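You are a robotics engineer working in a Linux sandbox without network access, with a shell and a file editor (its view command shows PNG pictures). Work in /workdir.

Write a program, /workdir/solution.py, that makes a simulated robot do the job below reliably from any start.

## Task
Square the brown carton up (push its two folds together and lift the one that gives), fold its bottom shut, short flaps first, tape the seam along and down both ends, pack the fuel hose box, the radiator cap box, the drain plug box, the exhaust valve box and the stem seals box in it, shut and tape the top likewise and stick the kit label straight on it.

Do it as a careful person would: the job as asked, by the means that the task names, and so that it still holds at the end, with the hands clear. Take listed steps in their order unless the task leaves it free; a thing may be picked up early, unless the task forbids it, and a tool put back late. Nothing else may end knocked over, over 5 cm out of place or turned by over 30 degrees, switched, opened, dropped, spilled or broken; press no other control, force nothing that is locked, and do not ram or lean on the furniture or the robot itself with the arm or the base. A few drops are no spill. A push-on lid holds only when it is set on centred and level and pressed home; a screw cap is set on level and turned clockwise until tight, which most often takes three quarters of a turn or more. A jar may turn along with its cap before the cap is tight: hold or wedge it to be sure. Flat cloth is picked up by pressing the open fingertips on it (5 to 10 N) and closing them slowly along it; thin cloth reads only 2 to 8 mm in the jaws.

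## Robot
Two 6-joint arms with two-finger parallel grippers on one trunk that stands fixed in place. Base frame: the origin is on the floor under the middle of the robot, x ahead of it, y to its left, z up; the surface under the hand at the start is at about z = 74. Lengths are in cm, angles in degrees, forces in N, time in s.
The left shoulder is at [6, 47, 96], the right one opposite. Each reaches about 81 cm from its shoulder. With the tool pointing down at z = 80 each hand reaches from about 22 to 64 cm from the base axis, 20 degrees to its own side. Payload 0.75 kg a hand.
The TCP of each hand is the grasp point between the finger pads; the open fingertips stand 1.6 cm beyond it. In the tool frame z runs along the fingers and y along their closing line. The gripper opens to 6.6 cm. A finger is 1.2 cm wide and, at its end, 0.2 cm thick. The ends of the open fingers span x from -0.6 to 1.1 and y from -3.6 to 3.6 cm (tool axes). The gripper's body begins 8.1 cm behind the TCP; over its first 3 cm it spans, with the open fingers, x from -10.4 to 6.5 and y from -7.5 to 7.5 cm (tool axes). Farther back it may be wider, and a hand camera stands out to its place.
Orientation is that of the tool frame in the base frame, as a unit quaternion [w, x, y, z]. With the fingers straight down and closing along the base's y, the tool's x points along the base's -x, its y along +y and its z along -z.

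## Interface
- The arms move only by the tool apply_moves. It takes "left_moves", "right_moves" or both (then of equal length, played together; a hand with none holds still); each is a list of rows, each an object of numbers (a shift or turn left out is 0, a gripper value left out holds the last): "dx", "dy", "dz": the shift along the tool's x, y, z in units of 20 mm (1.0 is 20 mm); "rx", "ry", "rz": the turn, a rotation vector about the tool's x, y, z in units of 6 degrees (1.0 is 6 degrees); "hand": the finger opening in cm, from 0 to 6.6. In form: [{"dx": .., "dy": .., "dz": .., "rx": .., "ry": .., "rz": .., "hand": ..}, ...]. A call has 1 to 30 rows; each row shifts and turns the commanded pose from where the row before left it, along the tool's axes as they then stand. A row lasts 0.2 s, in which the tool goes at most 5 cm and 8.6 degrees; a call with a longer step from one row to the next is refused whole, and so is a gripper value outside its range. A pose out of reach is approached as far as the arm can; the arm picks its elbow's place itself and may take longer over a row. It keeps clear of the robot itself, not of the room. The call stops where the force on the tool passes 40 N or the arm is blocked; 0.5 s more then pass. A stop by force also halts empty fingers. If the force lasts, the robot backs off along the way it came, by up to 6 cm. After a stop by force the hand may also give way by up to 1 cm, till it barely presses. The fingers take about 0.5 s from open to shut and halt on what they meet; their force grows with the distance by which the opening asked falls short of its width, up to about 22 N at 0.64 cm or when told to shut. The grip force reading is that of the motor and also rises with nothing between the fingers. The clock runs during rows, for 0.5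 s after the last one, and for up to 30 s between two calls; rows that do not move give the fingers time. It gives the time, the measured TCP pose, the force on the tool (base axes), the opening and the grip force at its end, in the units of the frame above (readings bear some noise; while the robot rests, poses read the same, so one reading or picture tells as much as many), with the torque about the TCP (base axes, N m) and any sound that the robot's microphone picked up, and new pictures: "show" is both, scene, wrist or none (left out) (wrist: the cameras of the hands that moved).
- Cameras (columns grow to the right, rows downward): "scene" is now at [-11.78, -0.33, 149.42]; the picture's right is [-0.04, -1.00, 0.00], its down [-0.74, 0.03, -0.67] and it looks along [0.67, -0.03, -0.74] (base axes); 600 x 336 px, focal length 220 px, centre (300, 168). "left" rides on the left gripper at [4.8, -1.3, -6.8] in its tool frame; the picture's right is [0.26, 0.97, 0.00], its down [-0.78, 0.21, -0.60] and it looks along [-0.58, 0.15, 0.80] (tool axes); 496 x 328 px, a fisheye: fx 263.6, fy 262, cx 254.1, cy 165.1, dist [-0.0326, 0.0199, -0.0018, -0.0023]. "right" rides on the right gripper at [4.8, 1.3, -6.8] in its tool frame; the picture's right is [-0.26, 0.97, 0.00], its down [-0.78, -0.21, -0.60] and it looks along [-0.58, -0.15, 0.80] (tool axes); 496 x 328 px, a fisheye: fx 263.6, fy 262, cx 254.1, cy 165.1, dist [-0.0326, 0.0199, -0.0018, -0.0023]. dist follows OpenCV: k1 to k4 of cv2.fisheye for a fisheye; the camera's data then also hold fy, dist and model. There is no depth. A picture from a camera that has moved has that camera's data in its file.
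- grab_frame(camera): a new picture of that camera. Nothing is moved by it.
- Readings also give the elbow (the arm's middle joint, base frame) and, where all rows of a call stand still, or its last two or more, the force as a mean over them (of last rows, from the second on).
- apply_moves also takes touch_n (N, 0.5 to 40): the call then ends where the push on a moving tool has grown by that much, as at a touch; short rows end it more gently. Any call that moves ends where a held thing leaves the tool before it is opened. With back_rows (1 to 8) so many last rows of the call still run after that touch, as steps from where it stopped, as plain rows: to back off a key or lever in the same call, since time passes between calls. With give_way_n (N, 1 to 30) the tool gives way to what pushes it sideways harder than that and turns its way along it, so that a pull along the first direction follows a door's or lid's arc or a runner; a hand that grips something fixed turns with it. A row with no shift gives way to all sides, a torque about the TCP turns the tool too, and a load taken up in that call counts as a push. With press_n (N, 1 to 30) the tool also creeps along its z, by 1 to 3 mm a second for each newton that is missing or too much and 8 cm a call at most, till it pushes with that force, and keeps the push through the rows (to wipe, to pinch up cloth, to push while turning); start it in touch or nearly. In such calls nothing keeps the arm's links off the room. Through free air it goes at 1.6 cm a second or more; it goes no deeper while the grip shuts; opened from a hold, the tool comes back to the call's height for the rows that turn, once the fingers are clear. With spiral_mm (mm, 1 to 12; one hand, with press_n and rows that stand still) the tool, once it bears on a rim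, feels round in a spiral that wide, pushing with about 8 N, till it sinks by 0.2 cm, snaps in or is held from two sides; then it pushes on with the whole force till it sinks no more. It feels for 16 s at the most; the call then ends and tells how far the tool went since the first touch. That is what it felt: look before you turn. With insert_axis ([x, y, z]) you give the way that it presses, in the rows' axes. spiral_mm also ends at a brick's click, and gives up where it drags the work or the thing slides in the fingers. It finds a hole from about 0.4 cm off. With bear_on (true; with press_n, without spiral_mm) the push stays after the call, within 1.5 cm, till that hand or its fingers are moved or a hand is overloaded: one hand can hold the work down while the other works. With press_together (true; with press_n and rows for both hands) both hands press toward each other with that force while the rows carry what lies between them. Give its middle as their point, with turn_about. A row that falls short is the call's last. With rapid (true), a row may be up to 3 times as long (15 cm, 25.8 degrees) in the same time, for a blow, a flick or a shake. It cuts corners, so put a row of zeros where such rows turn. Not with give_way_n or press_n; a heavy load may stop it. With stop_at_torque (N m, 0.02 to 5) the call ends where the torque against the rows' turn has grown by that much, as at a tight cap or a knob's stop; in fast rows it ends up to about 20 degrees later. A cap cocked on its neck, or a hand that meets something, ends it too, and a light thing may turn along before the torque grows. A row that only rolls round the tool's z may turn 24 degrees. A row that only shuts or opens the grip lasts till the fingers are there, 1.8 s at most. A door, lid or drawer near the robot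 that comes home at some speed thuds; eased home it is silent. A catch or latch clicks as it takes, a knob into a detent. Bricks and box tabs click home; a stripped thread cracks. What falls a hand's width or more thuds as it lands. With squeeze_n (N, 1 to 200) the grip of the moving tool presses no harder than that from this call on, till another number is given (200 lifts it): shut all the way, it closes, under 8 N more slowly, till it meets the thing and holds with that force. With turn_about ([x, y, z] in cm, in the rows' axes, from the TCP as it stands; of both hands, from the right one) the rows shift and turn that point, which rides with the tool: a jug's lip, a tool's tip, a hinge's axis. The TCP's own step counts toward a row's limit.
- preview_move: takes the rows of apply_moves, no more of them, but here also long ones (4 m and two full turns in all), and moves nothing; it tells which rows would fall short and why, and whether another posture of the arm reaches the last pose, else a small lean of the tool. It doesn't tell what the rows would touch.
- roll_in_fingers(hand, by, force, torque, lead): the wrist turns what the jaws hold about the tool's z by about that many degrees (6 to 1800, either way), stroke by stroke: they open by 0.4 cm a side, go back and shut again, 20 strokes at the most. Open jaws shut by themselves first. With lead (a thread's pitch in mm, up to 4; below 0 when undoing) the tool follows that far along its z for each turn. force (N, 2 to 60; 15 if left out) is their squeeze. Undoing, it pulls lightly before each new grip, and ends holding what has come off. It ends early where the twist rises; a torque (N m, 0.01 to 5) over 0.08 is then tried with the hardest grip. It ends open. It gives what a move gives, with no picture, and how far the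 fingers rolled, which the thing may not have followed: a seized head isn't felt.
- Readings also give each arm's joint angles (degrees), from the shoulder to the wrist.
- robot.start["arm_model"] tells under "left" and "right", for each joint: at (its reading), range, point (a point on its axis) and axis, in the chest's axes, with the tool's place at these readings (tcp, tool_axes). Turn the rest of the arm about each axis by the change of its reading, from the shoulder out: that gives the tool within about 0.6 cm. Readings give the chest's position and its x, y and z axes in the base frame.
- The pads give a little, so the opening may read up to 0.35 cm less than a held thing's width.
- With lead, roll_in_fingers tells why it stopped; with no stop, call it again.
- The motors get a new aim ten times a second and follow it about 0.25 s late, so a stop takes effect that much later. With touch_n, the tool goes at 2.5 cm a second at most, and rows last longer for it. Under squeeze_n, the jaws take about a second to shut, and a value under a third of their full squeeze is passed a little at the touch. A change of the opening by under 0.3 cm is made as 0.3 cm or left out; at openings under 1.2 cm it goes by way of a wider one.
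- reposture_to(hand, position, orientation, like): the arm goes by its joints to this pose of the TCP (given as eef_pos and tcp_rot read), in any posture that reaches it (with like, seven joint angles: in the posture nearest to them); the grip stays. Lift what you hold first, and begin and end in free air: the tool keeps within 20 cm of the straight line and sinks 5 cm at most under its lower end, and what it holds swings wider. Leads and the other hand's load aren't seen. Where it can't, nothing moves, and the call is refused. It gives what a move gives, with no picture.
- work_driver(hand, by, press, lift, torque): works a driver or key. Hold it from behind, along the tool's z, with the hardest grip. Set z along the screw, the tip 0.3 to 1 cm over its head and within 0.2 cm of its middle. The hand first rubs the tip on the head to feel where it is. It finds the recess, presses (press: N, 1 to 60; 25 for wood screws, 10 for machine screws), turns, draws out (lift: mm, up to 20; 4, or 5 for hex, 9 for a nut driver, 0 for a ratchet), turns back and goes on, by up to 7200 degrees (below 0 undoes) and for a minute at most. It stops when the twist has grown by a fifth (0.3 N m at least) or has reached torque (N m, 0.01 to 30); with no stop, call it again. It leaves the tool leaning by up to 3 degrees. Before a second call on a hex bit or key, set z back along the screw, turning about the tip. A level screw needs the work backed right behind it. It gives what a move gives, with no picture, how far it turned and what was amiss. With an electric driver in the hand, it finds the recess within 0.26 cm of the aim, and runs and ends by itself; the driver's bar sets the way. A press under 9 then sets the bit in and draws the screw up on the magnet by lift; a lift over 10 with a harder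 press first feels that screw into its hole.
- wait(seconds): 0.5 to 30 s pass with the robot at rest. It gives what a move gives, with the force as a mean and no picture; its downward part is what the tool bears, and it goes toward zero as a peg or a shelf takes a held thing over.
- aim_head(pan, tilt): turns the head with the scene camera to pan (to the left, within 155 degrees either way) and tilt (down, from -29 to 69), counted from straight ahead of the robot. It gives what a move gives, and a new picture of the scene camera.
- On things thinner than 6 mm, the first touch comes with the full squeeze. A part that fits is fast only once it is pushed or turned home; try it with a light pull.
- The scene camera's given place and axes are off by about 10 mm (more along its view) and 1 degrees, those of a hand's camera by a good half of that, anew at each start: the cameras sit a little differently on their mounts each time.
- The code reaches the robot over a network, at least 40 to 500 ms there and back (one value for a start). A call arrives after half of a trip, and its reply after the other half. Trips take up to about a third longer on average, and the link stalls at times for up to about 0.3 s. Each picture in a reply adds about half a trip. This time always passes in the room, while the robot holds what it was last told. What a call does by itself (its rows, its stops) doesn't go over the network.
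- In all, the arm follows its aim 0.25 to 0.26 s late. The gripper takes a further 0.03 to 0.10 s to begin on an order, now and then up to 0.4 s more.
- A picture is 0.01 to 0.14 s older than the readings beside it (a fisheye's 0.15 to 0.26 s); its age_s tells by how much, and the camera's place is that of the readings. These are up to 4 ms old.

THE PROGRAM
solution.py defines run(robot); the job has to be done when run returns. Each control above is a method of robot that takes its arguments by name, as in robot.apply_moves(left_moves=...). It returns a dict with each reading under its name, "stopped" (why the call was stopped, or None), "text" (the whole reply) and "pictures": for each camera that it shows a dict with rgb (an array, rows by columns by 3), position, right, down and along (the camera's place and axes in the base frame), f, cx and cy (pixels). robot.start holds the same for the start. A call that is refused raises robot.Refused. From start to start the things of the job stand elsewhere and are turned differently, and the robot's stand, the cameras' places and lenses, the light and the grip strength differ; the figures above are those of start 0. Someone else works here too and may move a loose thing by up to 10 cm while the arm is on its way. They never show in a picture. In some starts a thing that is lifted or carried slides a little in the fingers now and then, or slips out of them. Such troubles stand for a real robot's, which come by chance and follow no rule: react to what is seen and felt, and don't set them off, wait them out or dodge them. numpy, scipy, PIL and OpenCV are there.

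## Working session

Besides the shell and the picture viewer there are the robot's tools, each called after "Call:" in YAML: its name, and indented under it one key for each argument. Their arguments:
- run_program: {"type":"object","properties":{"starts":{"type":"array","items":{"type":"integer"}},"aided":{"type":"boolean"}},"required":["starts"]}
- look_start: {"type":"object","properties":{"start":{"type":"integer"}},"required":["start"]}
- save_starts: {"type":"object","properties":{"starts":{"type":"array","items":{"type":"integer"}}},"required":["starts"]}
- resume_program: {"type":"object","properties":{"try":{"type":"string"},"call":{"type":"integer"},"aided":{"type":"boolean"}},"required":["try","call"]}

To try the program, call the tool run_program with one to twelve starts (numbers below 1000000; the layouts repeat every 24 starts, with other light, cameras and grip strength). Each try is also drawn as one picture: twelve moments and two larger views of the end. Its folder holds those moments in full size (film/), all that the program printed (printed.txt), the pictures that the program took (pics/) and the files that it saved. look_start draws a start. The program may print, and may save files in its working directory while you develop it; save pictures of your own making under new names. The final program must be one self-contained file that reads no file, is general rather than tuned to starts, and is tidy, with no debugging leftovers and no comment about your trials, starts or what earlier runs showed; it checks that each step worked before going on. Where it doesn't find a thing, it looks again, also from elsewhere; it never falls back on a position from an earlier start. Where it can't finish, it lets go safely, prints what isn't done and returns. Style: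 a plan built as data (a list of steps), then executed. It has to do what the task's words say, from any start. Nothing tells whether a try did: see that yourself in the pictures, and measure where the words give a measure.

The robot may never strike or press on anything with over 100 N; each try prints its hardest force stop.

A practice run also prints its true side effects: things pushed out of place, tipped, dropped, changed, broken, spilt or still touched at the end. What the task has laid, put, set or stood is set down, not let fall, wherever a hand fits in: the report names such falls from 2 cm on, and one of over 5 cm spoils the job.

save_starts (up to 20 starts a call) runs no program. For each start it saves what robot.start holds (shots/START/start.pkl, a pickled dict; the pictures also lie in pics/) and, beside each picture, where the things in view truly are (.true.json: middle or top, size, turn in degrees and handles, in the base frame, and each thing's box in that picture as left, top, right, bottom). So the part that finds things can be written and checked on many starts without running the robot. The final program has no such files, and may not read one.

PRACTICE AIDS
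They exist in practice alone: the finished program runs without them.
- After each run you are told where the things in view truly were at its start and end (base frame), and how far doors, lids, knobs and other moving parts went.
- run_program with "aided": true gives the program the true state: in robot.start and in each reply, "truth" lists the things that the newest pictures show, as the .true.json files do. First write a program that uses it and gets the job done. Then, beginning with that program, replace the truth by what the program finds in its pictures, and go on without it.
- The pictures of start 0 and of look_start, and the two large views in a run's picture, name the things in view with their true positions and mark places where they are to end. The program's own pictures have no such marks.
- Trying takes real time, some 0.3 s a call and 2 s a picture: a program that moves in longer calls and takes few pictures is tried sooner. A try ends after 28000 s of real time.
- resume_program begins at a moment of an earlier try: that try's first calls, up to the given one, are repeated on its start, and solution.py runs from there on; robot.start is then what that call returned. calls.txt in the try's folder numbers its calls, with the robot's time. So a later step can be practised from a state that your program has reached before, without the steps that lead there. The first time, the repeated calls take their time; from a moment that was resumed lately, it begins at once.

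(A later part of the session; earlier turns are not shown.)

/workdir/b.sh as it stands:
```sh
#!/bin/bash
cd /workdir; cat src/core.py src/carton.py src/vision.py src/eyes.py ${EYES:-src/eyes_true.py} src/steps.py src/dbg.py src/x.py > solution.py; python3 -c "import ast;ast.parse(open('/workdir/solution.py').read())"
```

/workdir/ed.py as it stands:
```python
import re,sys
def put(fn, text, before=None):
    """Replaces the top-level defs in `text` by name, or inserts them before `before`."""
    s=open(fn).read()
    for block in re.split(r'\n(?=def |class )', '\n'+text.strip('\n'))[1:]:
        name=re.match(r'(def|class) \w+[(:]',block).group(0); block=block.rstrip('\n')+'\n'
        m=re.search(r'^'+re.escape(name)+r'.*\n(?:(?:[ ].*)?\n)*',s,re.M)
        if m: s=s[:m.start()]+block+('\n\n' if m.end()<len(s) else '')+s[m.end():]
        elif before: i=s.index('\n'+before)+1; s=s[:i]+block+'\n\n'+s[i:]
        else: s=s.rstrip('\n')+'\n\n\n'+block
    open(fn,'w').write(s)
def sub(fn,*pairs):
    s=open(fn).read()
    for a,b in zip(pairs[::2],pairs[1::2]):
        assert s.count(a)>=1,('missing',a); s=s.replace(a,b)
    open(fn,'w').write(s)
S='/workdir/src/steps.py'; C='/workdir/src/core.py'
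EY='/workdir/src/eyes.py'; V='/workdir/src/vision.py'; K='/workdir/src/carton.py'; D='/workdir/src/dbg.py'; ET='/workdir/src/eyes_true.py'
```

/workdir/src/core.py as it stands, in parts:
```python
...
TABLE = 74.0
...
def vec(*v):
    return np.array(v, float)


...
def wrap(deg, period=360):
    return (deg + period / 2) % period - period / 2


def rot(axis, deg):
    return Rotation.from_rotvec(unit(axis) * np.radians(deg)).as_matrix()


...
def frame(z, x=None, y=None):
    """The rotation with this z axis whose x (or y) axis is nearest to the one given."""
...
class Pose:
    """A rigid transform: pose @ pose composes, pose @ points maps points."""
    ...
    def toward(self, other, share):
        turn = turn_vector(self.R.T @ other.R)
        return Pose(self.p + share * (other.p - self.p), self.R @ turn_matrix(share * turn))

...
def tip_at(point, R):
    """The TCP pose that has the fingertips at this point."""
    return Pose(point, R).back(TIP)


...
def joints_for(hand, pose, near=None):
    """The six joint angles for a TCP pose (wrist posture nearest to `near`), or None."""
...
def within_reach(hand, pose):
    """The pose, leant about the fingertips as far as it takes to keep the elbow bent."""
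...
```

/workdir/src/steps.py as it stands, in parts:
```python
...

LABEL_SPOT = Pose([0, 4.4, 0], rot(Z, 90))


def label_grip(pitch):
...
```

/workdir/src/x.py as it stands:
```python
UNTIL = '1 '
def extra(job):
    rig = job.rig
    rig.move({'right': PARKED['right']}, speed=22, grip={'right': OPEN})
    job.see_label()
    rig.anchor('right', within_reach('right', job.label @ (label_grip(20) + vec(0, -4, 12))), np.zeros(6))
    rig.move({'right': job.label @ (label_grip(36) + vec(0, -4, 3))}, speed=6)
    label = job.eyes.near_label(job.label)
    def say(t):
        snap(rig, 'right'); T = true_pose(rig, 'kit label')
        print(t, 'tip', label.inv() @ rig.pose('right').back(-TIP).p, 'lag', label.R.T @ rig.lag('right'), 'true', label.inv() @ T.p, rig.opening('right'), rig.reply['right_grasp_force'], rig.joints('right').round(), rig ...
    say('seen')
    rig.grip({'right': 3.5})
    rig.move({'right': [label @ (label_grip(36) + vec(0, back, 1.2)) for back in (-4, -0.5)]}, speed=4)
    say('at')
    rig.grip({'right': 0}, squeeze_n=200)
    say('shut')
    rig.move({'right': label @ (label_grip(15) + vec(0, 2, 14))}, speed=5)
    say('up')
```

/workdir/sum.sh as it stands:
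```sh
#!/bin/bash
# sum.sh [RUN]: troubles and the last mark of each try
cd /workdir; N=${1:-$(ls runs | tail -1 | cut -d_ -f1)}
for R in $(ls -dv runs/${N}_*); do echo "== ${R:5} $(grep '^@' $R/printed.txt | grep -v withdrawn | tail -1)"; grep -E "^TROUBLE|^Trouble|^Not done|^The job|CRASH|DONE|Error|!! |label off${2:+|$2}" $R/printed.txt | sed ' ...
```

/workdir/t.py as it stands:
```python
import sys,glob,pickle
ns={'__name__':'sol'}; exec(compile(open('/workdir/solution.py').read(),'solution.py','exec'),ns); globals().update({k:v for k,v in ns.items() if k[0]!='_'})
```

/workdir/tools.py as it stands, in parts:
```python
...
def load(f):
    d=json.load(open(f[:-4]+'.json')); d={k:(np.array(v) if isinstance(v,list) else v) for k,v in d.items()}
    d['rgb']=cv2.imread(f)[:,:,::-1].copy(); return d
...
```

View /workdir/v/a.png

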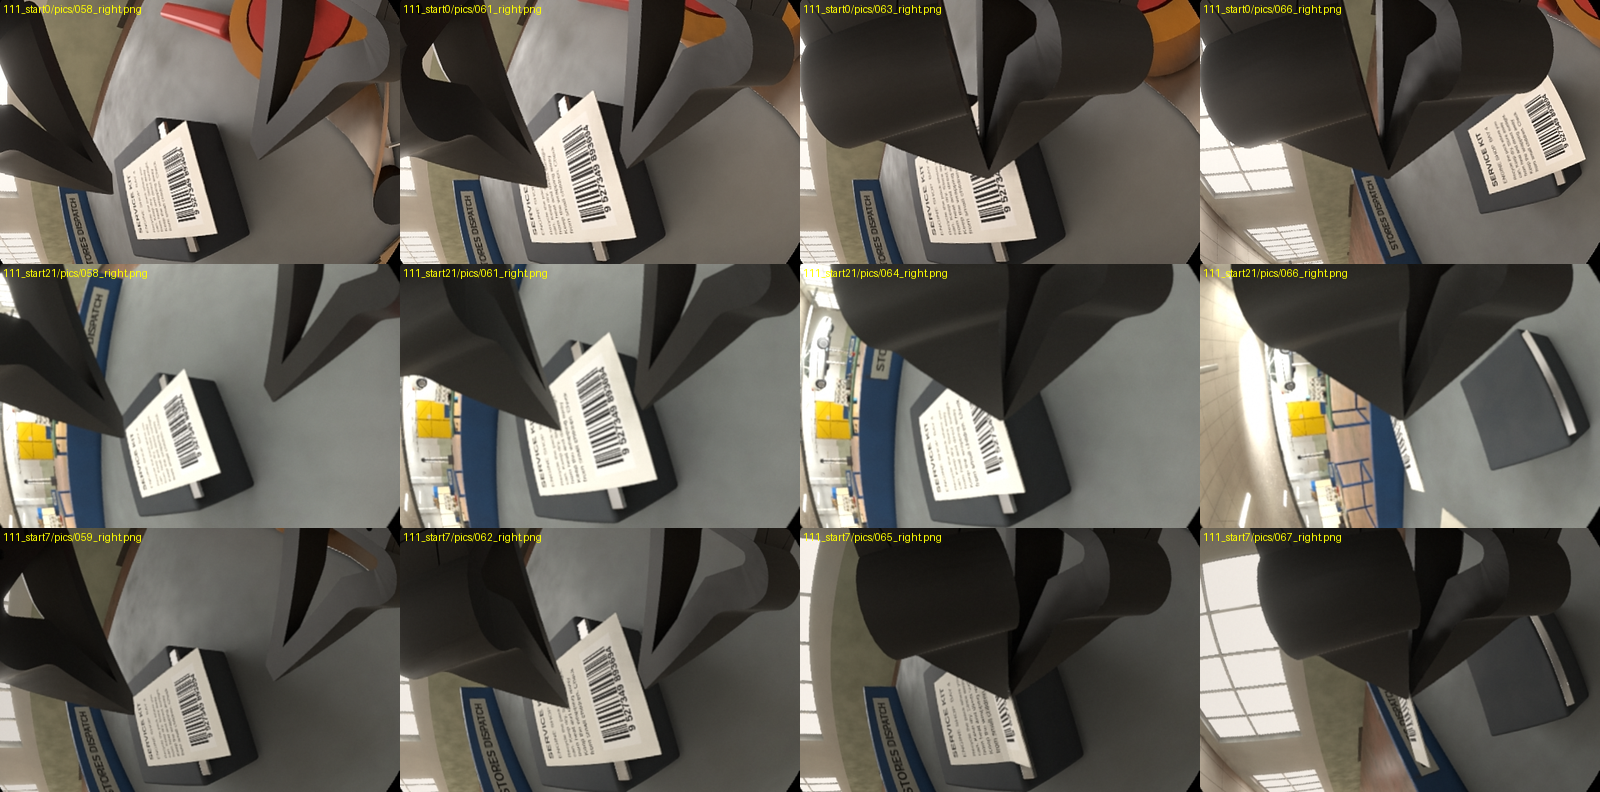

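```bash
cd /workdir && cat dry.py | cut -c1-200; python3 - <<'E'
import json,glob
T=json.load(open(glob.glob('shots/19/pics/*scene*.true.json')[0])); T=T if isinstance(T,list) else T['things']
print([t for t in T if 'feeder' in t['name']])
E
head -12 rec.py | cut -c1-200
```

```text
#!/usr/bin/env python3
# dry.py RUN CALL: kinematic dry run of solution.py from a mark; the eyes return what is expected
from t import *
import t,io,contextlib
ns=t.ns; picklable()
def dry(run,call=None):
    E=list(states(run+'/state3.pkl')); e=[e for e in E if e[1]==call][-1] if call else E[0]
    job=pickle.loads(e[4]); job.bench.R=rot(Z,float(os.environ.get("H",140))); rig=job.rig; job.outcomes=[]
    class Fake:
        Refused=ValueError
        def __init__(s): s.P=dict(rig.sent); s.q={h:joints_for(h,s.P[h]) for h in HANDS}; s.w={h:2.0 for h in HANDS}; s.room=(99,); s.start=s.r(); s.t=0
        def r(s):
            d={'clock':0,'stopped':None,'text':'heard: '+'rip, '*12}
            for h in HANDS:
                q=joints_for(h,s.P[h],s.q[h]); s.q[h]=s.q[h] if q is None else q
                P=(pose_for(h,s.q[h]+rig.zero[h])@pose_for(h,s.q[h]).inv()).inv()@rig.aim[h]; x,y,z,w=Rotation.from_matrix(P.R).as_quat()
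                d.update({h+'_eef_pos':P.p,h+'_tcp_rot':[w,x,y,z],h+'_joint angles':np.insert(s.q[h],2,0),h+'_force':[0,0,0],h+'_torque':[0,0,0],h+'_gripper_width':s.w[h]})
            return d
        def apply_moves(s,**k):
            at=[f'{l.name}:{l.lineno}' for l in traceback.extract_stack() if l.filename=='solution.py' and l.name not in('call','move','_traced','_traced2','grip','approach','press','roll')][-1]
            s.t+=0.8+0.2*len(k.get('left_moves') or k['right_moves'])
            for h in HANDS:
                for r in k.get(h+'_moves',[]):
                    s.P[h]=s.P[h]@Pose(2*vec(r['dx'],r['dy'],r['dz']),turn_matrix(6*vec(r['rx'],r['ry'],r['rz']))); q=joints_for(h,s.P[h],s.q[h]); s.q[h]=s.q[h] if q is None else q
                    s.room=min(s.room,(round(joint_room(s.q[h])),h,at,s.q[h].round().tolist()))
            return s.r()
        def reposture_to(s,hand,position,orientation,like):
            w,x,y,z=orientation; s.P[hand]=Pose(position,Rotation.from_quat([x,y,z,w]).as_matrix()); s.q[hand]=np.delete(like,2); return s.r()
        def __getattr__(s,n): return lambda **k: s.r()
    f=Fake(); rig.robot=Spy(f); rig.robot.job=job; job.taken_at=None; job.bare=set(TAPE_RUNS); job.bench.p[:2]=float(os.environ.get('BX',35.5)),float(os.environ.get('BY',-8)); ns['require']=lambda *a:
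    class Blind:
        head=vec(-12,0,149); slid_carton=held_gun=near_gun=near_label=held_label=laid_label=lambda s,g,*a: g
        on_table=staticmethod(real.on_table)
        def carton(s,g,*a,**k): return g[0].varied(np.zeros(8))
        def box(s,n,g,*a): f.w['left']=BOXES[n][1]; s.n=n; return g
        def boxes(s,n):
            if traceback.extract_stack()[-6].name=='draw_near': job.boxes[s.n]=Pose([50,20,job.boxes[s.n].p[2]])
            return job.boxes
        def gun(s): return job.gun
        def label(s): return job.label
        def __getattr__(s,n): return lambda *a,**k: True
    spot=ns['free_spot']
    def fs(job,name,*a): job.boxes[name]=spot(job,name,*a); return job.boxes[name]
    ns['free_spot']=fs; job.eyes=Blind(); job.boxes={n:job.boxes.get(n) or Pose([40,50,76]) for n in (job.boxes if call else BOXES)}; step=e[2]; todo=[]
    while step<len(FLAT) and not FLAT[step][0].startswith(UNTIL): todo.append(FLAT[step][:1]+FLAT[step][2:]); step+=1
    try:
      for name,action,*args in todo:
        f.room=(99,)
        with contextlib.redirect_stdout(io.StringIO()): action(job,*args)
        if f.room[0]<5: print(name,*f.room)
      print('dry ok',run[-10:],round(f.t))
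    except Trouble as x:
        print('DRY FAIL',run[-10:],name,x,[f'{l.name}:{l.lineno} {l.line[:70]}' for l in traceback.extract_tb(x.__traceback__) if l.filename=='solution.py' and l.name not in('move','_command','_traced
    ns['free_spot']=spot
for run in sorted(glob.glob(f'/workdir/runs/{sys.argv[1]}'+('' if 'start' in sys.argv[1] else '*'))): dry(run,*map(int,sys.argv[2:]))
[{'name': 'label feeder', 'centre': [56.1, -40.5, 77.7], 'size': [12.0, 11.8, 7.5], 'yaw': -90.0, 'tilt': 0, 'foot_top_z': [74.0, 81.5], 'box': [413, 146, 454, 180]}]
from t import *
picklable()
def recs(run): 
    return [r for d in sorted(glob.glob(f'/workdir/runs/{run}*')) for f in sorted(glob.glob(d+'/rec*.pkl')) for r in [dict(e, run=d[14:]) for e in states(f)]]
def sheet(ims, cols, fn='/workdir/v/a.png'):
    h,w=ims[0].shape[:2]; W=np.zeros((h*((len(ims)+cols-1)//cols), w*cols,3),np.uint8)
    for i,im in enumerate(ims): W[i//cols*h:(i//cols+1)*h, i%cols*w:(i%cols+1)*w]=im if im.ndim==3 else im[...,None]
    cv2.imwrite(fn,W[:,:,::-1])
def given(p): return Pose(p['position'], frame(p['along'], x=p['right']))
def draw(view, blocks, stuff=None, s=2, im=None, col=(0,255,255)):
    if im is None: im=cv2.resize(np.clip(view.rgb*150,0,255).astype(np.uint8),None,fx=s,fy=s,interpolation=cv2.INTER_CUBIC)
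    o=Outline(view, blocks); ok=np.ones(len(o.pixels),bool)
```

```bash
cd /workdir && cat > tl2.py <<'E'
from t import *
import json
def lg(p): return tip_at([0, -4.4, 0], rot(X, -p) @ rot(Z, 15) @ frame(Y, x=-X))
for s in range(24):
    T=json.load(open(glob.glob(f'shots/{s}/pics/*scene*.true.json')[0])); T=T if isinstance(T,list) else T['things']
    t=[t for t in T if t['name']=='kit label'][0]; L=Pose(t['centre'],rot(Z,t['yaw']))
    out=[]
    for hd in (140,150):
      spot=Pose([35.5,max(L.p[1]+22,-8),TABLE+9.9],rot(Z,hd))@LABEL_SPOT
      pts=[L@(lg(20)+vec(0,-4,12)),L@(lg(36)+vec(0,-4,3)),L@lg(36),L@(lg(15)+vec(0,2,14))]
      pts+=[pts[-1].toward(spot@(lg(25)+11*Z),a) for a in np.linspace(0,1,7)[1:]]+[spot@(lg(25)+3.5*Z)]
      pts=[within_reach('right',p) for p in pts]
      tr=[a.toward(b,u) for a,b in zip(pts,pts[1:]) for u in np.linspace(0,1,8)]
      q0=joints_for('right',tr[0]); z=joints_for('right',tr[0],np.zeros(6))
      for br in (1,-1):
        q=q0.copy()
        if br<0: q[3:]=wrap(q[3]+180),-q[4],wrap(q[5]+180)
        Q=[]
        for p in tr:
            q=joints_for('right',p,q); Q.append(q)
        Q=np.array(Q); out.append(f'{"*" if np.sign(z[4])==br else " "}{br:+d} room {min(map(joint_room,Q)):4.0f} sing {abs(Q[:,4]).min():3.0f} end {Q[-1,3:].round()}' )
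    print(s,*out[:2],'|',[o[9:13] for o in out[2:]])
E
python3 tl2.py
```

```text
0  +1 room   19 sing  46 end [ -61.   87. -130.] *-1 room   13 sing  46 end [119. -87.  50.] | ['  19', '  19']
1  +1 room -124 sing  38 end [ 299.   87. -130.] *-1 room   13 sing  38 end [119. -87.  50.] | ['-119', '  23']
2  +1 room -124 sing  33 end [ 299.   87. -130.] *-1 room   13 sing  33 end [119. -87.  50.] | ['-119', '  23']
3  +1 room -124 sing  40 end [ 299.   87. -130.] *-1 room   13 sing  40 end [119. -87.  50.] | ['-119', '  19']
4  +1 room -124 sing  40 end [ 299.   87. -130.] *-1 room   13 sing  40 end [119. -87.  50.] | ['-119', '  23']
5  +1 room -124 sing  35 end [ 299.   87. -130.] *-1 room   13 sing  35 end [119. -87.  50.] | ['-119', '  23']
6  +1 room -124 sing  35 end [ 299.   87. -130.] *-1 room   13 sing  35 end [119. -87.  50.] | ['-119', '  23']
7  +1 room   31 sing  29 end [ -61.   87. -130.] *-1 room   13 sing  29 end [119. -87.  50.] | ['  33', '  23']
8  +1 room -124 sing  29 end [ 299.   87. -130.] *-1 room   13 sing  29 end [119. -87.  50.] | ['-119', '  23']
9  +1 room   31 sing  41 end [ -61.   87. -130.] *-1 room   13 sing  41 end [119. -87.  50.] | ['  37', '  23']
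10  +1 room -124 sing  39 end [ 299.   87. -130.] *-1 room   13 sing  39 end [119. -87.  50.] | ['-119', '  23']
11  +1 room    7 sing  31 end [ -61.   87. -131.] *-1 room   13 sing  31 end [119. -87.  49.] | ['   7', '  23']
12  +1 room   23 sing  31 end [ -61.   87. -130.] *-1 room   13 sing  31 end [119. -87.  50.] | ['  23', '  23']
13  +1 room -124 sing  37 end [ 299.   87. -130.] *-1 room   13 sing  37 end [119. -87.  50.] | ['-119', '  21']
14  +1 room -124 sing  28 end [ 299.   87. -130.] *-1 room   13 sing  28 end [119. -87.  50.] | ['-119', '  23']
15  +1 room -124 sing  42 end [ 299.   87. -130.] *-1 room    5 sing  42 end [119. -87.  50.] | ['-119', '   5']
16  +1 room   18 sing  35 end [ -60.   93. -141.] *-1 room    7 sing  35 end [120. -93.  39.] | ['  18', '  18']
17  +1 room -124 sing  30 end [ 299.   87. -130.] *-1 room   13 sing  30 end [119. -87.  50.] | ['-119', '  23']
18  +1 room -124 sing  36 end [ 299.   87. -130.] *-1 room   13 sing  36 end [119. -87.  50.] | ['-119', '  23']
19  +1 room -124 sing  35 end [ 299.   87. -130.] *-1 room   13 sing  35 end [119. -87.  50.] | ['-119', '  23']
20  +1 room -124 sing  30 end [ 299.   87. -130.] *-1 room   13 sing  30 end [119. -87.  50.] | ['-119', '  23']
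21 *+1 room -124 sing  35 end [ 299.   87. -130.]  -1 room   13 sing  35 end [119. -87.  50.] | ['-119', '  15']
22  +1 room   31 sing  29 end [ -61.   87. -130.] *-1 room   13 sing  29 end [119. -87.  50.] | ['  37', '  23']
23  +1 room -124 sing  41 end [ 299.   87. -130.] *-1 room   13 sing  41 end [119. -87.  50.] | ['-119', '  16']
```

```bash
cd /workdir && echo > src/x.py && python3 - <<'E'
from ed import *
sub(S,"vec(0, -4, 12))), np.zeros(6))","vec(0, -4, 12))), WRIST_BENT_BACK)",
"vec(0, back, 1.2)) for back in (-4, -0.5)","vec(0, back, 0.3)) for back in (-4, -0.3)",
"LABEL_SPOT = Pose([0, 4.4, 0], rot(Z, 90))\n","LABEL_SPOT = Pose([0, 4.4, 0], rot(Z, 90))\nWRIST_BENT_BACK = vec(0, 0, 0, 75, -45, 60)\n")
E
./b.sh && H=138 ./dry.py 107_start7
```

```text
dry ok 107_start7 983
```

Call:
run_program:
  starts: [0,1,3,4,5,6]
  aided: true

```text
start 0: the program ran to its end; ended at 734 s after 387 calls; force stops 1, the hardest at 40 N; side effects: none; picture: runs/112_start0/film.png
truly, at the start (base frame, cm): brown carton middle [28.2, 3.3, 74.2], turned -86.0 degrees; fuel hose box middle [32.9, 42.8, 76.0], turned -5.0 degrees; brown carton inside top [23.7, 3.0, 82.8], turned -86.0 degrees; radiator cap box middle [38.2, 30.0, 76.0], turned -171.0 degrees; drain plug box middle [27.4, 25.6, 75.3], turned -78.0 degrees; exhaust valve box middle [51.4, -2.0, 75.4], turned -96.0 degrees; stem seals box middle [52.0, 32.1, 75.1], turned -68.0 degrees; kit label middle [43.5, -40.1, 81.5], turned -114.0 degrees; brown carton back top flap middle [38.6, -13.1, 75.2], turned to 0.0 degrees (shut 90.0, open 0.0); brown carton back wall middle [29.2, -13.6, 75.2], turned to 178.0 degrees (shut 90.0, open 0.0); brown carton front top flap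 middle [37.5, 3.9, 74.2], turned to 0.0 degrees (shut 90.0, open 0.0); brown carton left top flap middle [36.9, 7.4, 74.9], turned to 0.0 degrees (shut 90.0, open 0.0); brown carton left wall middle [28.0, 6.8, 74.9], turned to 2.0 degrees (shut 90.0, open 0.0); brown carton back bottom flap middle [19.9, -14.2, 75.2], turned to 0.0 degrees (shut 90.0, open 0.0); brown carton front bottom flap middle [18.8, 2.7, 74.2], turned to 0.0 degrees (shut 90.0, open 0.0); brown carton left bottom flap middle [19.0, 6.3, 74.9], turned to 0.0 degrees (shut 90.0, open 0.0)
truly, at the end (base frame, cm): brown carton middle [51.4, -30.3, 87.6], turned -32.0 degrees; fuel hose box middle [32.9, 42.8, 76.0], turned -5.0 degrees; brown carton inside top [56.0, -22.9, 92.1], turned -32.0 degrees; radiator cap box middle [39.1, 59.9, 76.0], turned -180.0 degrees; drain plug box middle [29.2, 60.4, 75.3], turned -90.0 degrees; exhaust valve box middle [59.2, 58.4, 75.4], turned -90.0 degrees; stem seals box middle [49.2, 62.4, 75.1], turned -90.0 degrees; kit label middle [43.5, -40.1, 81.5], turned -114.0 degrees; brown carton left bottom flap middle [49.5, -19.0, 92.3], turned to 90.0 degrees (shut 90.0, open 0.0); brown carton front bottom flap middle [53.7, -26.6, 92.7], turned to 90.2 degrees (shut 90.0, open 0.0); brown carton left wall middle [45.9, -16.6, 87.6], turned to 88.2 degrees (shut 90.0, open 0.0); label feeder middle [45.9, -41.2, 77.7], turned -114.0 degrees; red tape gun middle [42.0, -11.7, 78.9], turned -141.0 degrees; brown carton front top flap middle [51.4, -30.4, 78.3], turned to -1.2 degrees (shut 90.0, open 0.0); brown carton left top flap middle [45.9, -16.6, 78.7], turned to 0.7 degrees (shut 90.0, open 0.0); brown carton back bottom flap middle [58.8, -19.5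, 92.7], turned to 90.2 degrees (shut 90.0, open 0.0)
truly, parts that move: brown carton back top flap turns from 90 (shut) to 0 (open) degrees: 0 at the start, -2.4 to 4.6 on the way, 4.6 at the end; brown carton back wall turns from 90 (shut) to 0 (open) degrees: 178 at the start, 66.7 to 178 on the way, 91.8 at the end; brown carton front top flap turns from 90 (shut) to 0 (open) degrees: 0 at the start, -5.7 to 4.7 on the way, -1.2 at the end; brown carton left top flap turns from 90 (shut) to 0 (open) degrees: 0 at the start, -0.6 to 4.8 on the way, 0.7 at the end; brown carton left wall turns from 90 (shut) to 0 (open) degrees: 2 at the start, 2 to 113.3 on the way, 88.2 at the end; brown carton back bottom flap turns from 90 (shut) to 0 (open) degrees: 0 at the start, -5.6 to 90.3 on the way, 90.2 at the end; brown carton front bottom flap turns from 90 (shut) to 0 (open) degrees: 0 at the start, -1.4 to 90.4 on the way, 90.2 at the end; brown carton left bottom flap turns from 90 (shut) to 0 (open) degrees: 0 at the start, -10.9 to 162.9 on the way, 90 at the end

start 1: the program ran to its end; ended at 1260 s after 626 calls; force stops 1, the hardest at 40 N; side effects: none; picture: runs/112_start1/film.png
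truly, at the start (base frame, cm): fuel hose box middle [43.6, 32.1, 76.0], turned -37.0 degrees; brown carton inside top [41.0, -3.5, 82.8], turned -104.0 degrees; radiator cap box middle [38.1, 45.1, 76.0], turned 112.0 degrees; drain plug box middle [34.7, 22.9, 75.3], turned 1.0 degrees; exhaust valve box middle [52.3, 15.8, 75.4], turned 106.0 degrees; stem seals box middle [31.3, 31.8, 75.1], turned 11.0 degrees; kit label middle [55.9, -44.1, 81.5], turned -66.0 degrees; brown carton back wall middle [41.4, -21.1, 75.2], turned to 178.0 degrees (shut 90.0, open 0.0); brown carton back bottom flap middle [32.2, -18.8, 75.2], turned to 0.0 degrees (shut 90.0, open 0.0); brown carton front bottom flap middle [36.3, -2.3, 74.2], turned to 0.0 degrees (shut 90.0, open 0.0); brown carton back top flap middle [50.5, -23.3, 75.2], turned to 0.0 degrees (shut 90.0, open 0.0); brown carton left wall middle [46.2, -1.1, 74.9], turned to 2.0 degrees (shut 90.0, open 0.0); brown carton left bottom flap middle [37.5, 1.0, 74.9], turned to 0.0 degrees (shut 90.0, open 0.0); brown carton front top flap middle [54.5, -6.8, 74.2], turned to 0.0 degrees (shut 90.0, open 0.0); brown carton left top flap middle [54.9, -3.3, 74.9], turned to 0.0 degrees (shut 90.0, open 0.0); red tape gun middle [37.1, -47.2, 76.9], turned 70.0 degrees
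truly, at the end (base frame, cm): brown carton middle [43.8, -1.2, 79.2], turned -35.0 degrees; fuel hose box middle [36.5, -8.7, 76.5], turned 56.0 degrees; brown carton inside top [38.9, -8.4, 74.8], turned -35.0 degrees; radiator cap box middle [31.4, -5.6, 79.3], turned -124.0 degrees; drain plug box middle [31.6, -5.4, 76.0], turned 56.0 degrees; exhaust valve box middle [40.5, -11.0, 76.0], turned 56.0 degrees; stem seals box middle [36.8, -9.2, 79.6], turned 54.0 degrees; kit label middle [55.9, -44.1, 81.5], turned -66.0 degrees; brown carton back top flap middle [36.1, -12.8, 86.9], turned to 53.4 degrees (shut 90.0, open 0.0); brown carton back wall middle [34.1, -15.7, 79.2], turned to 90.8 degrees (shut 90.0, open 0.0); red tape gun middle [36.9, -47.0, 76.9], turned 73.0 degrees; brown carton right top flap middle [45.4, -13.0, 84.1], turned to 88.1 degrees (shut 90.0, open 0.0); brown carton right wall middle [49.0, -15.4, 79.2], turned to 89.2 degrees (shut 90.0, open 0.0); brown carton front top flap middle [41.9, -4.1, 86.9], turned to 52.4 degrees (shut 90.0, open 0.0); brown carton left top flap middle [32.5, -4.0, 84.1], turned to 88.0 degrees (shut 90.0, open 0.0); brown carton back bottom flap middle [36.6, -12.1, 74.2], turned to 90.0 degrees (shut 90.0, open 0.0)
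truly, parts that move: brown carton back wall turns from 90 (shut) to 0 (open) degrees: 178 at the start, 64.4 to 178 on the way, 90.8 at the end; brown carton back bottom flap turns from 90 (shut) to 0 (open) degrees: 0 at the start, -6.1 to 90.6 on the way, 90 at the end; brown carton front bottom flap turns from 90 (shut) to 0 (open) degrees: 0 at the start, -1.5 to 90.6 on the way, 90 at the end; brown carton back top flap turns from 90 (shut) to 0 (open) degrees: 0 at the start, -52.5 to 90.3 on the way, 53.4 at the end; brown carton left wall turns from 90 (shut) to 0 (open) degrees: 2 at the start, 2 to 115.6 on the way, 89.2 at the end; brown carton left bottom flap turns from 90 (shut) to 0 (open) degrees: 0 at the start, -10.4 to 167.7 on the way, 89.7 at the end; brown carton front top flap turns from 90 (shut) to 0 (open) degrees: 0 at the start, -50.1 to 90.3 on the way, 52.4 at the end; brown carton left top flap turns from 90 (shut) to 0 (open) degrees: 0 at the start, -56.1 to 95.2 on the way, 88 at the end

start 3: the program ran to its end; ended at 1016 s after 482 calls; force stops 0; side effects: none; picture: runs/112_start3/film.png
truly, at the start (base frame, cm): brown carton middle [38.8, 0.4, 74.2], turned -76.0 degrees; fuel hose box middle [40.0, 21.4, 76.0], turned -174.0 degrees; brown carton inside top [34.5, -0.7, 82.8], turned -76.0 degrees; radiator cap box middle [31.7, 35.6, 76.0], turned 22.0 degrees; drain plug box middle [61.4, 11.3, 75.3], turned 73.0 degrees; exhaust valve box middle [54.6, 27.9, 75.4], turned 59.0 degrees; stem seals box middle [44.1, 43.0, 75.1], turned -155.0 degrees; kit label middle [48.5, -48.3, 81.5], turned -82.0 degrees; brown carton front bottom flap middle [29.7, -1.8, 74.2], turned to 0.0 degrees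 (shut 90.0, open 0.0); brown carton left bottom flap middle [29.2, 1.7, 74.9], turned to 0.0 degrees (shut 90.0, open 0.0); brown carton back bottom flap middle [33.8, -18.3, 75.2], turned to 0.0 degrees (shut 90.0, open 0.0); brown carton back wall middle [42.9, -16.1, 75.2], turned to 178.0 degrees (shut 90.0, open 0.0); brown carton left wall middle [37.9, 3.8, 74.9], turned to 2.0 degrees (shut 90.0, open 0.0); brown carton front top flap middle [47.9, 2.7, 74.2], turned to 0.0 degrees (shut 90.0, open 0.0); brown carton left top flap middle [46.7, 6.0, 74.9], turned to 0.0 degrees (shut 90.0, open 0.0); brown carton back top flap middle [52.0, -13.8, 75.2], turned to 0.0 degrees (shut 90.0, open 0.0)
truly, at the end (base frame, cm): brown carton middle [47.7, -4.7, 79.2], turned -45.0 degrees; fuel hose box middle [39.7, -10.7, 76.6], turned -135.0 degrees; brown carton inside top [41.5, -10.8, 74.8], turned -45.0 degrees; radiator cap box middle [34.9, -5.7, 79.3], turned 46.0 degrees; drain plug box middle [35.0, -5.9, 76.0], turned -134.0 degrees; exhaust valve box middle [42.4, -13.5, 75.9], turned 45.0 degrees; stem seals box middle [40.2, -11.1, 79.6], turned -136.0 degrees; kit label middle [48.5, -48.3, 81.5], turned -82.0 degrees; brown carton back top flap middle [34.3, -18.7, 88.1], turned to -27.4 degrees (shut 90.0, open 0.0); brown carton right top flap middle [50.1, -19.4, 88.2], turned to 4.0 degrees (shut 90.0, open 0.0); brown carton back wall middle [35.7, -17.3, 79.2], turned to 91.7 degrees (shut 90.0, open 0.0); red tape gun middle [32.9, -52.0, 76.9], turned 95.0 degrees; brown carton right wall middle [50.3, -19.6, 79.2], turned to 88.3 degrees (shut 90.0, open 0.0); brown carton back bottom flap middle [38.8, -14.2, 74.2], turned to 90.1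 degrees (shut 90.0, open 0.0); brown carton left top flap middle [31.5, -0.9, 87.6], turned to -30.4 degrees (shut 90.0, open 0.0); label feeder middle [51.0, -48.0, 77.7], turned -82.0 degrees
truly, parts that move: brown carton front bottom flap turns from 90 (shut) to 0 (open) degrees: 0 at the start, -1.5 to 90.7 on the way, 90 at the end; brown carton left bottom flap turns from 90 (shut) to 0 (open) degrees: 0 at the start, -10.3 to 168 on the way, 89.9 at the end; brown carton back bottom flap turns from 90 (shut) to 0 (open) degrees: 0 at the start, -4.1 to 90.5 on the way, 90.1 at the end; brown carton back wall turns from 90 (shut) to 0 (open) degrees: 178 at the start, 74.9 to 178 on the way, 91.7 at the end; brown carton left wall turns from 90 (shut) to 0 (open) degrees: 2 at the start, 2 to 105.1 on the way, 88.3 at the end; brown carton front top flap turns from 90 (shut) to 0 (open) degrees: 0 at the start, -55.4 to 9.7 on the way, -25.9 at the end; brown carton left top flap turns from 90 (shut) to 0 (open) degrees: 0 at the start, -64.2 to 0.2 on the way, -30.4 at the end; brown carton back top flap turns from 90 (shut) to 0 (open) degrees: 0 at the start, -58.7 to 33 on the way, -27.4 at the end

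start 4: the program ran to its end; ended at 1404 s after 651 calls; force stops 0; side effects: kit label is still touched; picture: runs/112_start4/film.png
truly, at the start (base frame, cm): fuel hose box middle [49.8, 21.7, 76.0], turned 117.0 degrees; brown carton inside top [42.7, 2.9, 82.8], turned -106.0 degrees; radiator cap box middle [39.6, 21.4, 76.0], turned 63.0 degrees; drain plug box middle [28.7, 20.7, 75.3], turned 23.0 degrees; exhaust valve box middle [53.4, 35.7, 75.4], turned 96.0 degrees; stem seals box middle [42.4, 34.3, 75.1], turned 178.0 degrees; kit label middle [53.3, -44.9, 81.5], turned -81.0 degrees; brown carton back bottom flap middle [33.4, -12.2, 75.2], turned to 0.0 degrees (shut 90.0, open 0.0); brown carton back wall middle [42.4, -14.7, 75.2], turned to 178.0 degrees (shut 90.0, open 0.0); brown carton front bottom flap middle [38.0, 4.2, 74.2], turned to 0.0 degrees (shut 90.0, open 0.0); brown carton left bottom flap middle [39.3, 7.5, 74.9], turned to 0.0 degrees (shut 90.0, open 0.0); brown carton left wall middle [48.0, 5.0, 74.9], turned to 2.0 degrees (shut 90.0, open 0.0); brown carton back top flap middle [51.4, -17.3, 75.2], turned to 0.0 degrees (shut 90.0, open 0.0); brown carton front top flap middle [56.0, -0.9, 74.2], turned to 0.0 degrees (shut 90.0, open 0.0); brown carton left top flap middle [56.6, 2.6, 74.9], turned to 0.0 degrees (shut 90.0, open 0.0); red tape gun middle [35.9, -42.2, 76.9], turned 67.0 degrees
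truly, at the end (base frame, cm): brown carton middle [40.2, -2.2, 79.2], turned -41.0 degrees; fuel hose box middle [32.6, -9.0, 76.5], turned -130.0 degrees; brown carton inside top [34.5, -8.7, 74.8], turned -41.0 degrees; radiator cap box middle [27.7, -4.8, 79.3], turned 46.0 degrees; drain plug box middle [28.0, -4.8, 76.0], turned 48.0 degrees; exhaust valve box middle [36.0, -11.6, 76.0], turned -130.0 degrees; stem seals box middle [33.0, -9.2, 79.6], turned -131.0 degrees; kit label middle [32.2, -35.2, 96.0], turned 0.0 degrees; brown carton back top flap middle [31.9, -12.3, 84.3], turned to 90.0 degrees (shut 90.0, open 0.0); brown carton right top flap middle [40.5, -14.1, 83.4], turned to 97.0 degrees (shut 90.0, open 0.0); red tape gun middle [38.5, -42.6, 76.9], turned 84.0 degrees; brown carton back wall middle [29.0, -15.5, 79.2], turned to 91.5 degrees (shut 90.0, open 0.0); brown carton right wall middle [43.8, -16.9, 79.2], turned to 88.5 degrees (shut 90.0, open 0.0); brown carton front top flap middle [37.3, -5.4, 84.3], turned to 90.3 degrees (shut 90.0, open 0.0); brown carton left top flap middle [28.8, -3.6, 83.9], turned to 90.0 degrees (shut 90.0, open 0.0); brown carton right bottom flap middle [40.5, -14.1, 74.5], turned to 89.7 degrees (shut 90.0, open 0.0)
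truly, parts that move: brown carton back bottom flap turns from 90 (shut) to 0 (open) degrees: 0 at the start, -4.9 to 90.5 on the way, 90 at the end; brown carton back wall turns from 90 (shut) to 0 (open) degrees: 178 at the start, 74.3 to 178 on the way, 91.5 at the end; brown carton front bottom flap turns from 90 (shut) to 0 (open) degrees: 0 at the start, -1.5 to 90.5 on the way, 90 at the end; brown carton left bottom flap turns from 90 (shut) to 0 (open) degrees: 0 at the start, -10.1 to 163.2 on the way, 89.7 at the end; brown carton left wall turns from 90 (shut) to 0 (open) degrees: 2 at the start, 2 to 105.7 on the way, 88.5 at the end; brown carton back top flap turns from 90 (shut) to 0 (open) degrees: 0 at the start, -58.4 to 90.5 on the way, 90 at the end; brown carton front top flap turns from 90 (shut) to 0 (open) degrees: 0 at the start, -53.9 to 90.3 on the way, 90.3 at the end; brown carton left top flap turns from 90 (shut) to 0 (open) degrees: 0 at the start, -59.9 to 95.5 on the way, 90 at the end

start 5: the program ran to its end; ended at 1259 s after 646 calls; force stops 0; side effects: kit label is still touched; picture: runs/112_start5/film.png
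truly, at the start (base frame, cm): brown carton middle [38.5, 8.5, 74.2], turned -90.0 degrees; fuel hose box middle [31.5, 28.2, 76.0], turned 21.0 degrees; brown carton inside top [34.0, 8.5, 82.8], turned -90.0 degrees; radiator cap box middle [42.8, 32.2, 76.0], turned 180.0 degrees; drain plug box middle [57.0, 28.3, 75.3], turned -42.0 degrees; exhaust valve box middle [46.1, 44.4, 75.4], turned -96.0 degrees; stem seals box middle [26.6, 38.4, 75.1], turned 62.0 degrees; kit label middle [53.5, -40.5, 81.5], turned -90.0 degrees; brown carton back bottom flap middle [29.1, -8.5, 75.2], turned to 0.0 degrees (shut 90.0, open 0.0); brown carton back wall middle [38.5, -8.5, 75.2], turned to 178.0 degrees (shut 90.0, open 0.0); brown carton front bottom flap middle [29.1, 8.5, 74.2], turned to 0.0 degrees (shut 90.0, open 0.0); brown carton left bottom flap middle [29.5, 12.0, 74.9], turned to 0.0 degrees (shut 90.0, open 0.0); brown carton left wall middle [38.5, 12.0, 74.9], turned to 2.0 degrees (shut 90.0, open 0.0); brown carton back top flap middle [47.9, -8.5, 75.2], turned to 0.0 degrees (shut 90.0, open 0.0); brown carton front top flap middle [47.9, 8.5, 74.2], turned to 0.0 degrees (shut 90.0, open 0.0); brown carton left top flap middle [47.5, 12.0, 74.9], turned to 0.0 degrees (shut 90.0, open 0.0)
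truly, at the end (base frame, cm): brown carton middle [41.2, -0.9, 79.2], turned -42.0 degrees; fuel hose box middle [33.9, -7.6, 76.5], turned 48.0 degrees; brown carton inside top [35.4, -7.4, 74.8], turned -42.0 degrees; radiator cap box middle [29.3, -3.5, 79.3], turned -132.0 degrees; drain plug box middle [29.3, -3.5, 76.0], turned 49.0 degrees; exhaust valve box middle [37.1, -10.2, 76.0], turned -131.0 degrees; stem seals box middle [34.3, -8.1, 79.6], turned 49.0 degrees; kit label middle [32.8, -34.8, 95.8], turned 1.0 degrees; red tape gun middle [31.4, -39.5, 76.9], turned 91.0 degrees; brown carton back top flap middle [32.9, -11.0, 84.3], turned to 90.1 degrees (shut 90.0, open 0.0); brown carton right top flap middle [41.4, -13.0, 83.6], turned to 94.2 degrees (shut 90.0, open 0.0); brown carton back wall middle [30.0, -14.2, 79.2], turned to 92.1 degrees (shut 90.0, open 0.0); brown carton right wall middle [44.7, -15.8, 79.2], turned to 87.9 degrees (shut 90.0, open 0.0); brown carton front top flap middle [38.3, -4.1, 84.3], turned to 90.3 degrees (shut 90.0, open 0.0); brown carton right bottom flap middle [41.4, -13.0, 74.5], turned to 89.7 degrees (shut 90.0, open 0.0); brown carton left top flap middle [29.9, -2.2, 83.9], turned to 90.0 degrees (shut 90.0, open 0.0)
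truly, parts that move: brown carton back bottom flap turns from 90 (shut) to 0 (open) degrees: 0 at the start, -5.1 to 90.4 on the way, 90 at the end; brown carton back wall turns from 90 (shut) to 0 (open) degrees: 178 at the start, 70.6 to 178 on the way, 92.1 at the end; brown carton front bottom flap turns from 90 (shut) to 0 (open) degrees: 0 at the start, -1.5 to 90.4 on the way, 90 at the end; brown carton left bottom flap turns from 90 (shut) to 0 (open) degrees: 0 at the start, -10 to 167.2 on the way, 89.7 at the end; brown carton left wall turns from 90 (shut) to 0 (open) degrees: 2 at the start, 2 to 109.4 on the way, 87.9 at the end; brown carton back top flap turns from 90 (shut) to 0 (open) degrees: 0 at the start, -56.2 to 90.4 on the way, 90.1 at the end; brown carton front top flap turns from 90 (shut) to 0 (open) degrees: 0 at the start, -54.2 to 90.3 on the way, 90.3 at the end; brown carton left top flap turns from 90 (shut) to 0 (open) degrees: 0 at the start, -61.5 to 96 on the way, 90 at the end

start 6: the program ran to its end; ended at 1081 s after 582 calls; force stops 0; side effects: kit label is still touched; picture: runs/112_start6/film.png
truly, at the start (base frame, cm): brown carton middle [43.5, -1.5, 74.2], turned -90.0 degrees; fuel hose box middle [44.0, 20.5, 76.0], turned -93.0 degrees; brown carton inside top [39.0, -1.5, 82.8], turned -90.0 degrees; radiator cap box middle [34.8, 38.8, 76.0], turned -96.0 degrees; drain plug box middle [62.0, 18.9, 75.3], turned -63.0 degrees; exhaust valve box middle [52.5, 25.9, 75.4], turned 75.0 degrees; stem seals box middle [42.1, 39.4, 75.1], turned 74.0 degrees; kit label middle [58.5, -50.5, 81.5], turned -90.0 degrees; brown carton back bottom flap middle [34.1, -18.5, 75.2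], turned to 0.0 degrees (shut 90.0, open 0.0); brown carton front bottom flap middle [34.1, -1.5, 74.2], turned to 0.0 degrees (shut 90.0, open 0.0); brown carton back wall middle [43.5, -18.5, 75.2], turned to 178.0 degrees (shut 90.0, open 0.0); brown carton left bottom flap middle [34.5, 2.0, 74.9], turned to 0.0 degrees (shut 90.0, open 0.0); brown carton left wall middle [43.5, 2.0, 74.9], turned to 2.0 degrees (shut 90.0, open 0.0); brown carton back top flap middle [52.9, -18.5, 75.2], turned to 0.0 degrees (shut 90.0, open 0.0); brown carton front top flap middle [52.9, -1.5, 74.2], turned to 0.0 degrees (shut 90.0, open 0.0); brown carton left top flap middle [52.5, 2.0, 74.9], turned to 0.0 degrees (shut 90.0, open 0.0)
truly, at the end (base frame, cm): brown carton middle [40.8, -1.4, 79.2], turned -41.0 degrees; fuel hose box middle [32.8, -8.2, 76.5], turned -131.0 degrees; brown carton inside top [35.0, -8.0, 74.8], turned -41.0 degrees; radiator cap box middle [28.3, -4.0, 79.3], turned 50.0 degrees; drain plug box middle [28.4, -4.0, 76.0], turned 48.0 degrees; exhaust valve box middle [36.1, -10.8, 76.0], turned 49.0 degrees; stem seals box middle [33.0, -8.5, 79.6], turned -131.0 degrees; kit label middle [32.9, -35.3, 95.8], turned 0.0 degrees; brown carton back top flap middle [32.4, -11.5, 84.3], turned to 89.9 degrees (shut 90.0, open 0.0); brown carton right top flap middle [41.0, -13.4, 83.5], turned to 95.9 degrees (shut 90.0, open 0.0); brown carton back wall middle [29.6, -14.7, 79.2], turned to 91.4 degrees (shut 90.0, open 0.0); red tape gun middle [34.6, -49.8, 76.9], turned 90.0 degrees; brown carton right wall middle [44.3, -16.2, 79.2], turned to 88.6 degrees (shut 90.0, open 0.0); brown carton front top flap middle [37.9, -4.7, 84.3],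 turned to 90.3 degrees (shut 90.0, open 0.0); brown carton right bottom flap middle [41.0, -13.4, 74.5], turned to 89.7 degrees (shut 90.0, open 0.0); brown carton left top flap middle [29.3, -2.8, 83.9], turned to 90.0 degrees (shut 90.0, open 0.0)
truly, parts that move: brown carton back bottom flap turns from 90 (shut) to 0 (open) degrees: 0 at the start, -5.7 to 90.5 on the way, 90 at the end; brown carton front bottom flap turns from 90 (shut) to 0 (open) degrees: 0 at the start, -1.5 to 90.7 on the way, 90 at the end; brown carton back wall turns from 90 (shut) to 0 (open) degrees: 178 at the start, 70.6 to 178 on the way, 91.4 at the end; brown carton left bottom flap turns from 90 (shut) to 0 (open) degrees: 0 at the start, -11.4 to 166.9 on the way, 89.7 at the end; brown carton left wall turns from 90 (shut) to 0 (open) degrees: 2 at the start, 2 to 109.4 on the way, 88.6 at the end; brown carton back top flap turns from 90 (shut) to 0 (open) degrees: 0 at the start, -59 to 90.5 on the way, 89.9 at the end; brown carton front top flap turns from 90 (shut) to 0 (open) degrees: 0 at the start, -53 to 90.3 on the way, 90.3 at the end; brown carton left top flap turns from 90 (shut) to 0 (open) degrees: 0 at the start, -60.7 to 95.5 on the way, 90 at the end
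```

```bash
cd /workdir; L=14 ./sum.sh 112
```

```text
== 112_start0 @299 t550 3 push_long_flaps
 !! stop at call 94 row 7 (left hand): the held thing left the tool
TROUBLE make_room:1069 set_box_down:1002 the held thing slipped out
 !! stop at call 281 row 4 (right hand): F 40
TROUBLE tape_near_end:1393 carry_gun:1303 
 !! stop at call 288 row 17 (right hand): the arm was blocked (hand on the other arm)
TROUBLE withdraw:1664 unwind:311 
 !! stop at call 291 row 7 (right hand): the held thing left the tool
TROUBLE withdraw:1664 unwind:311 the held thing slipped out
TROUBLE hold_seam:1645 in_step:187 swing:159 the left hand cannot reach [ 51. -15. 101.]
TROUBLE withdraw:1665 lay_gun_down:1417 see_gun:893 search:887 the tape gun is not to be seen
 !! stop at call 341 row 4 (left hand): the held thing left the tool
TROUBLE roll_over:1460 the top flap was missed
TROUBLE roll_over:1457 in_step:187 swing:159 the left hand cannot reach [52. -8. 79.]
TROUBLE roll_over:1457 in_step:187 swing:159 the left hand cannot reach [52. -7. 79.]
== 112_start1 @575 t1181 10 take_gun
 !! stop at call 346 row 3 (left hand): the held thing left the tool
TROUBLE pack:1504 the held thing slipped out
 !! stop at call 465 row 3 (right hand): the arm was blocked
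TROUBLE tape_far_end:1374 stroke:1879 stroke:1338 press:321 
 !! stop at call 534 row 4 (right hand): F 40
TROUBLE tape_far_end:1375 carry_gun:1303 
 !! stop at call 604 row 4 (right hand): the arm was blocked
TROUBLE tape_far_end:1375 carry_gun:1303 
== 112_start3 @437 t932 9 pack stem seals box
 !! stop at call 355 row 3 (left hand): the held thing left the tool
TROUBLE pack:1503 take_box:991 the held thing slipped out
TROUBLE turn_for_taping:1232 take_short_flaps:1218 the short flaps were missed
TROUBLE turn_for_taping:1232 take_short_flaps:1218 the short flaps were missed
TROUBLE turn_for_taping:1232 take_short_flaps:1218 the short flaps were missed
== 112_start4 @610 t1320 11 take_label
TROUBLE hold_seam:1649 the long flaps are not held shut
 !! stop at call 480 row 9 (right hand): the held thing left the tool
TROUBLE take_gun:1282 the held thing slipped out
TROUBLE lay_label:1549 the right hand cannot reach [ 45. -38. 96.] [ 12.4 -3.9 149.3 177.3 39. -83.1]
TROUBLE take_label:1534 see_label:896 search:887 the label is not to be seen
TROUBLE take_label:1534 see_label:896 search:887 the label is not to be seen
== 112_start5 @604 t1178 11 take_label
 !! stop at call 48 row 1 (left hand): the held thing left the tool
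TROUBLE make_room:1069 set_box_down:1003 lower:329 press:321 the held thing slipped out
 !! stop at call 560 row 5 (right hand): the arm was blocked
TROUBLE tape_near_end:1393 carry_gun:1303 
 !! stop at call 567 row 17 (right hand): the arm was blocked
TROUBLE withdraw:1664 unwind:311 
TROUBLE lay_label:1549 the right hand cannot reach [ 47. -38. 96.] [ 14.3 -0.8 146.9 185.9 40.7 -88.8]
TROUBLE take_label:1534 see_label:896 search:887 the label is not to be seen
TROUBLE take_label:1534 see_label:896 search:887 the label is not to be seen
== 112_start6 @540 t1008 11 take_label
TROUBLE lay_label:1549 the right hand cannot reach [ 48. -42. 96.] [ 7.9 -0.2 144.1 182.7 37.5 -86.5]
TROUBLE take_label:1534 see_label:896 search:887 the label is not to be seen
TROUBLE take_label:1534 see_label:896 search:887 the label is not to be seen
```

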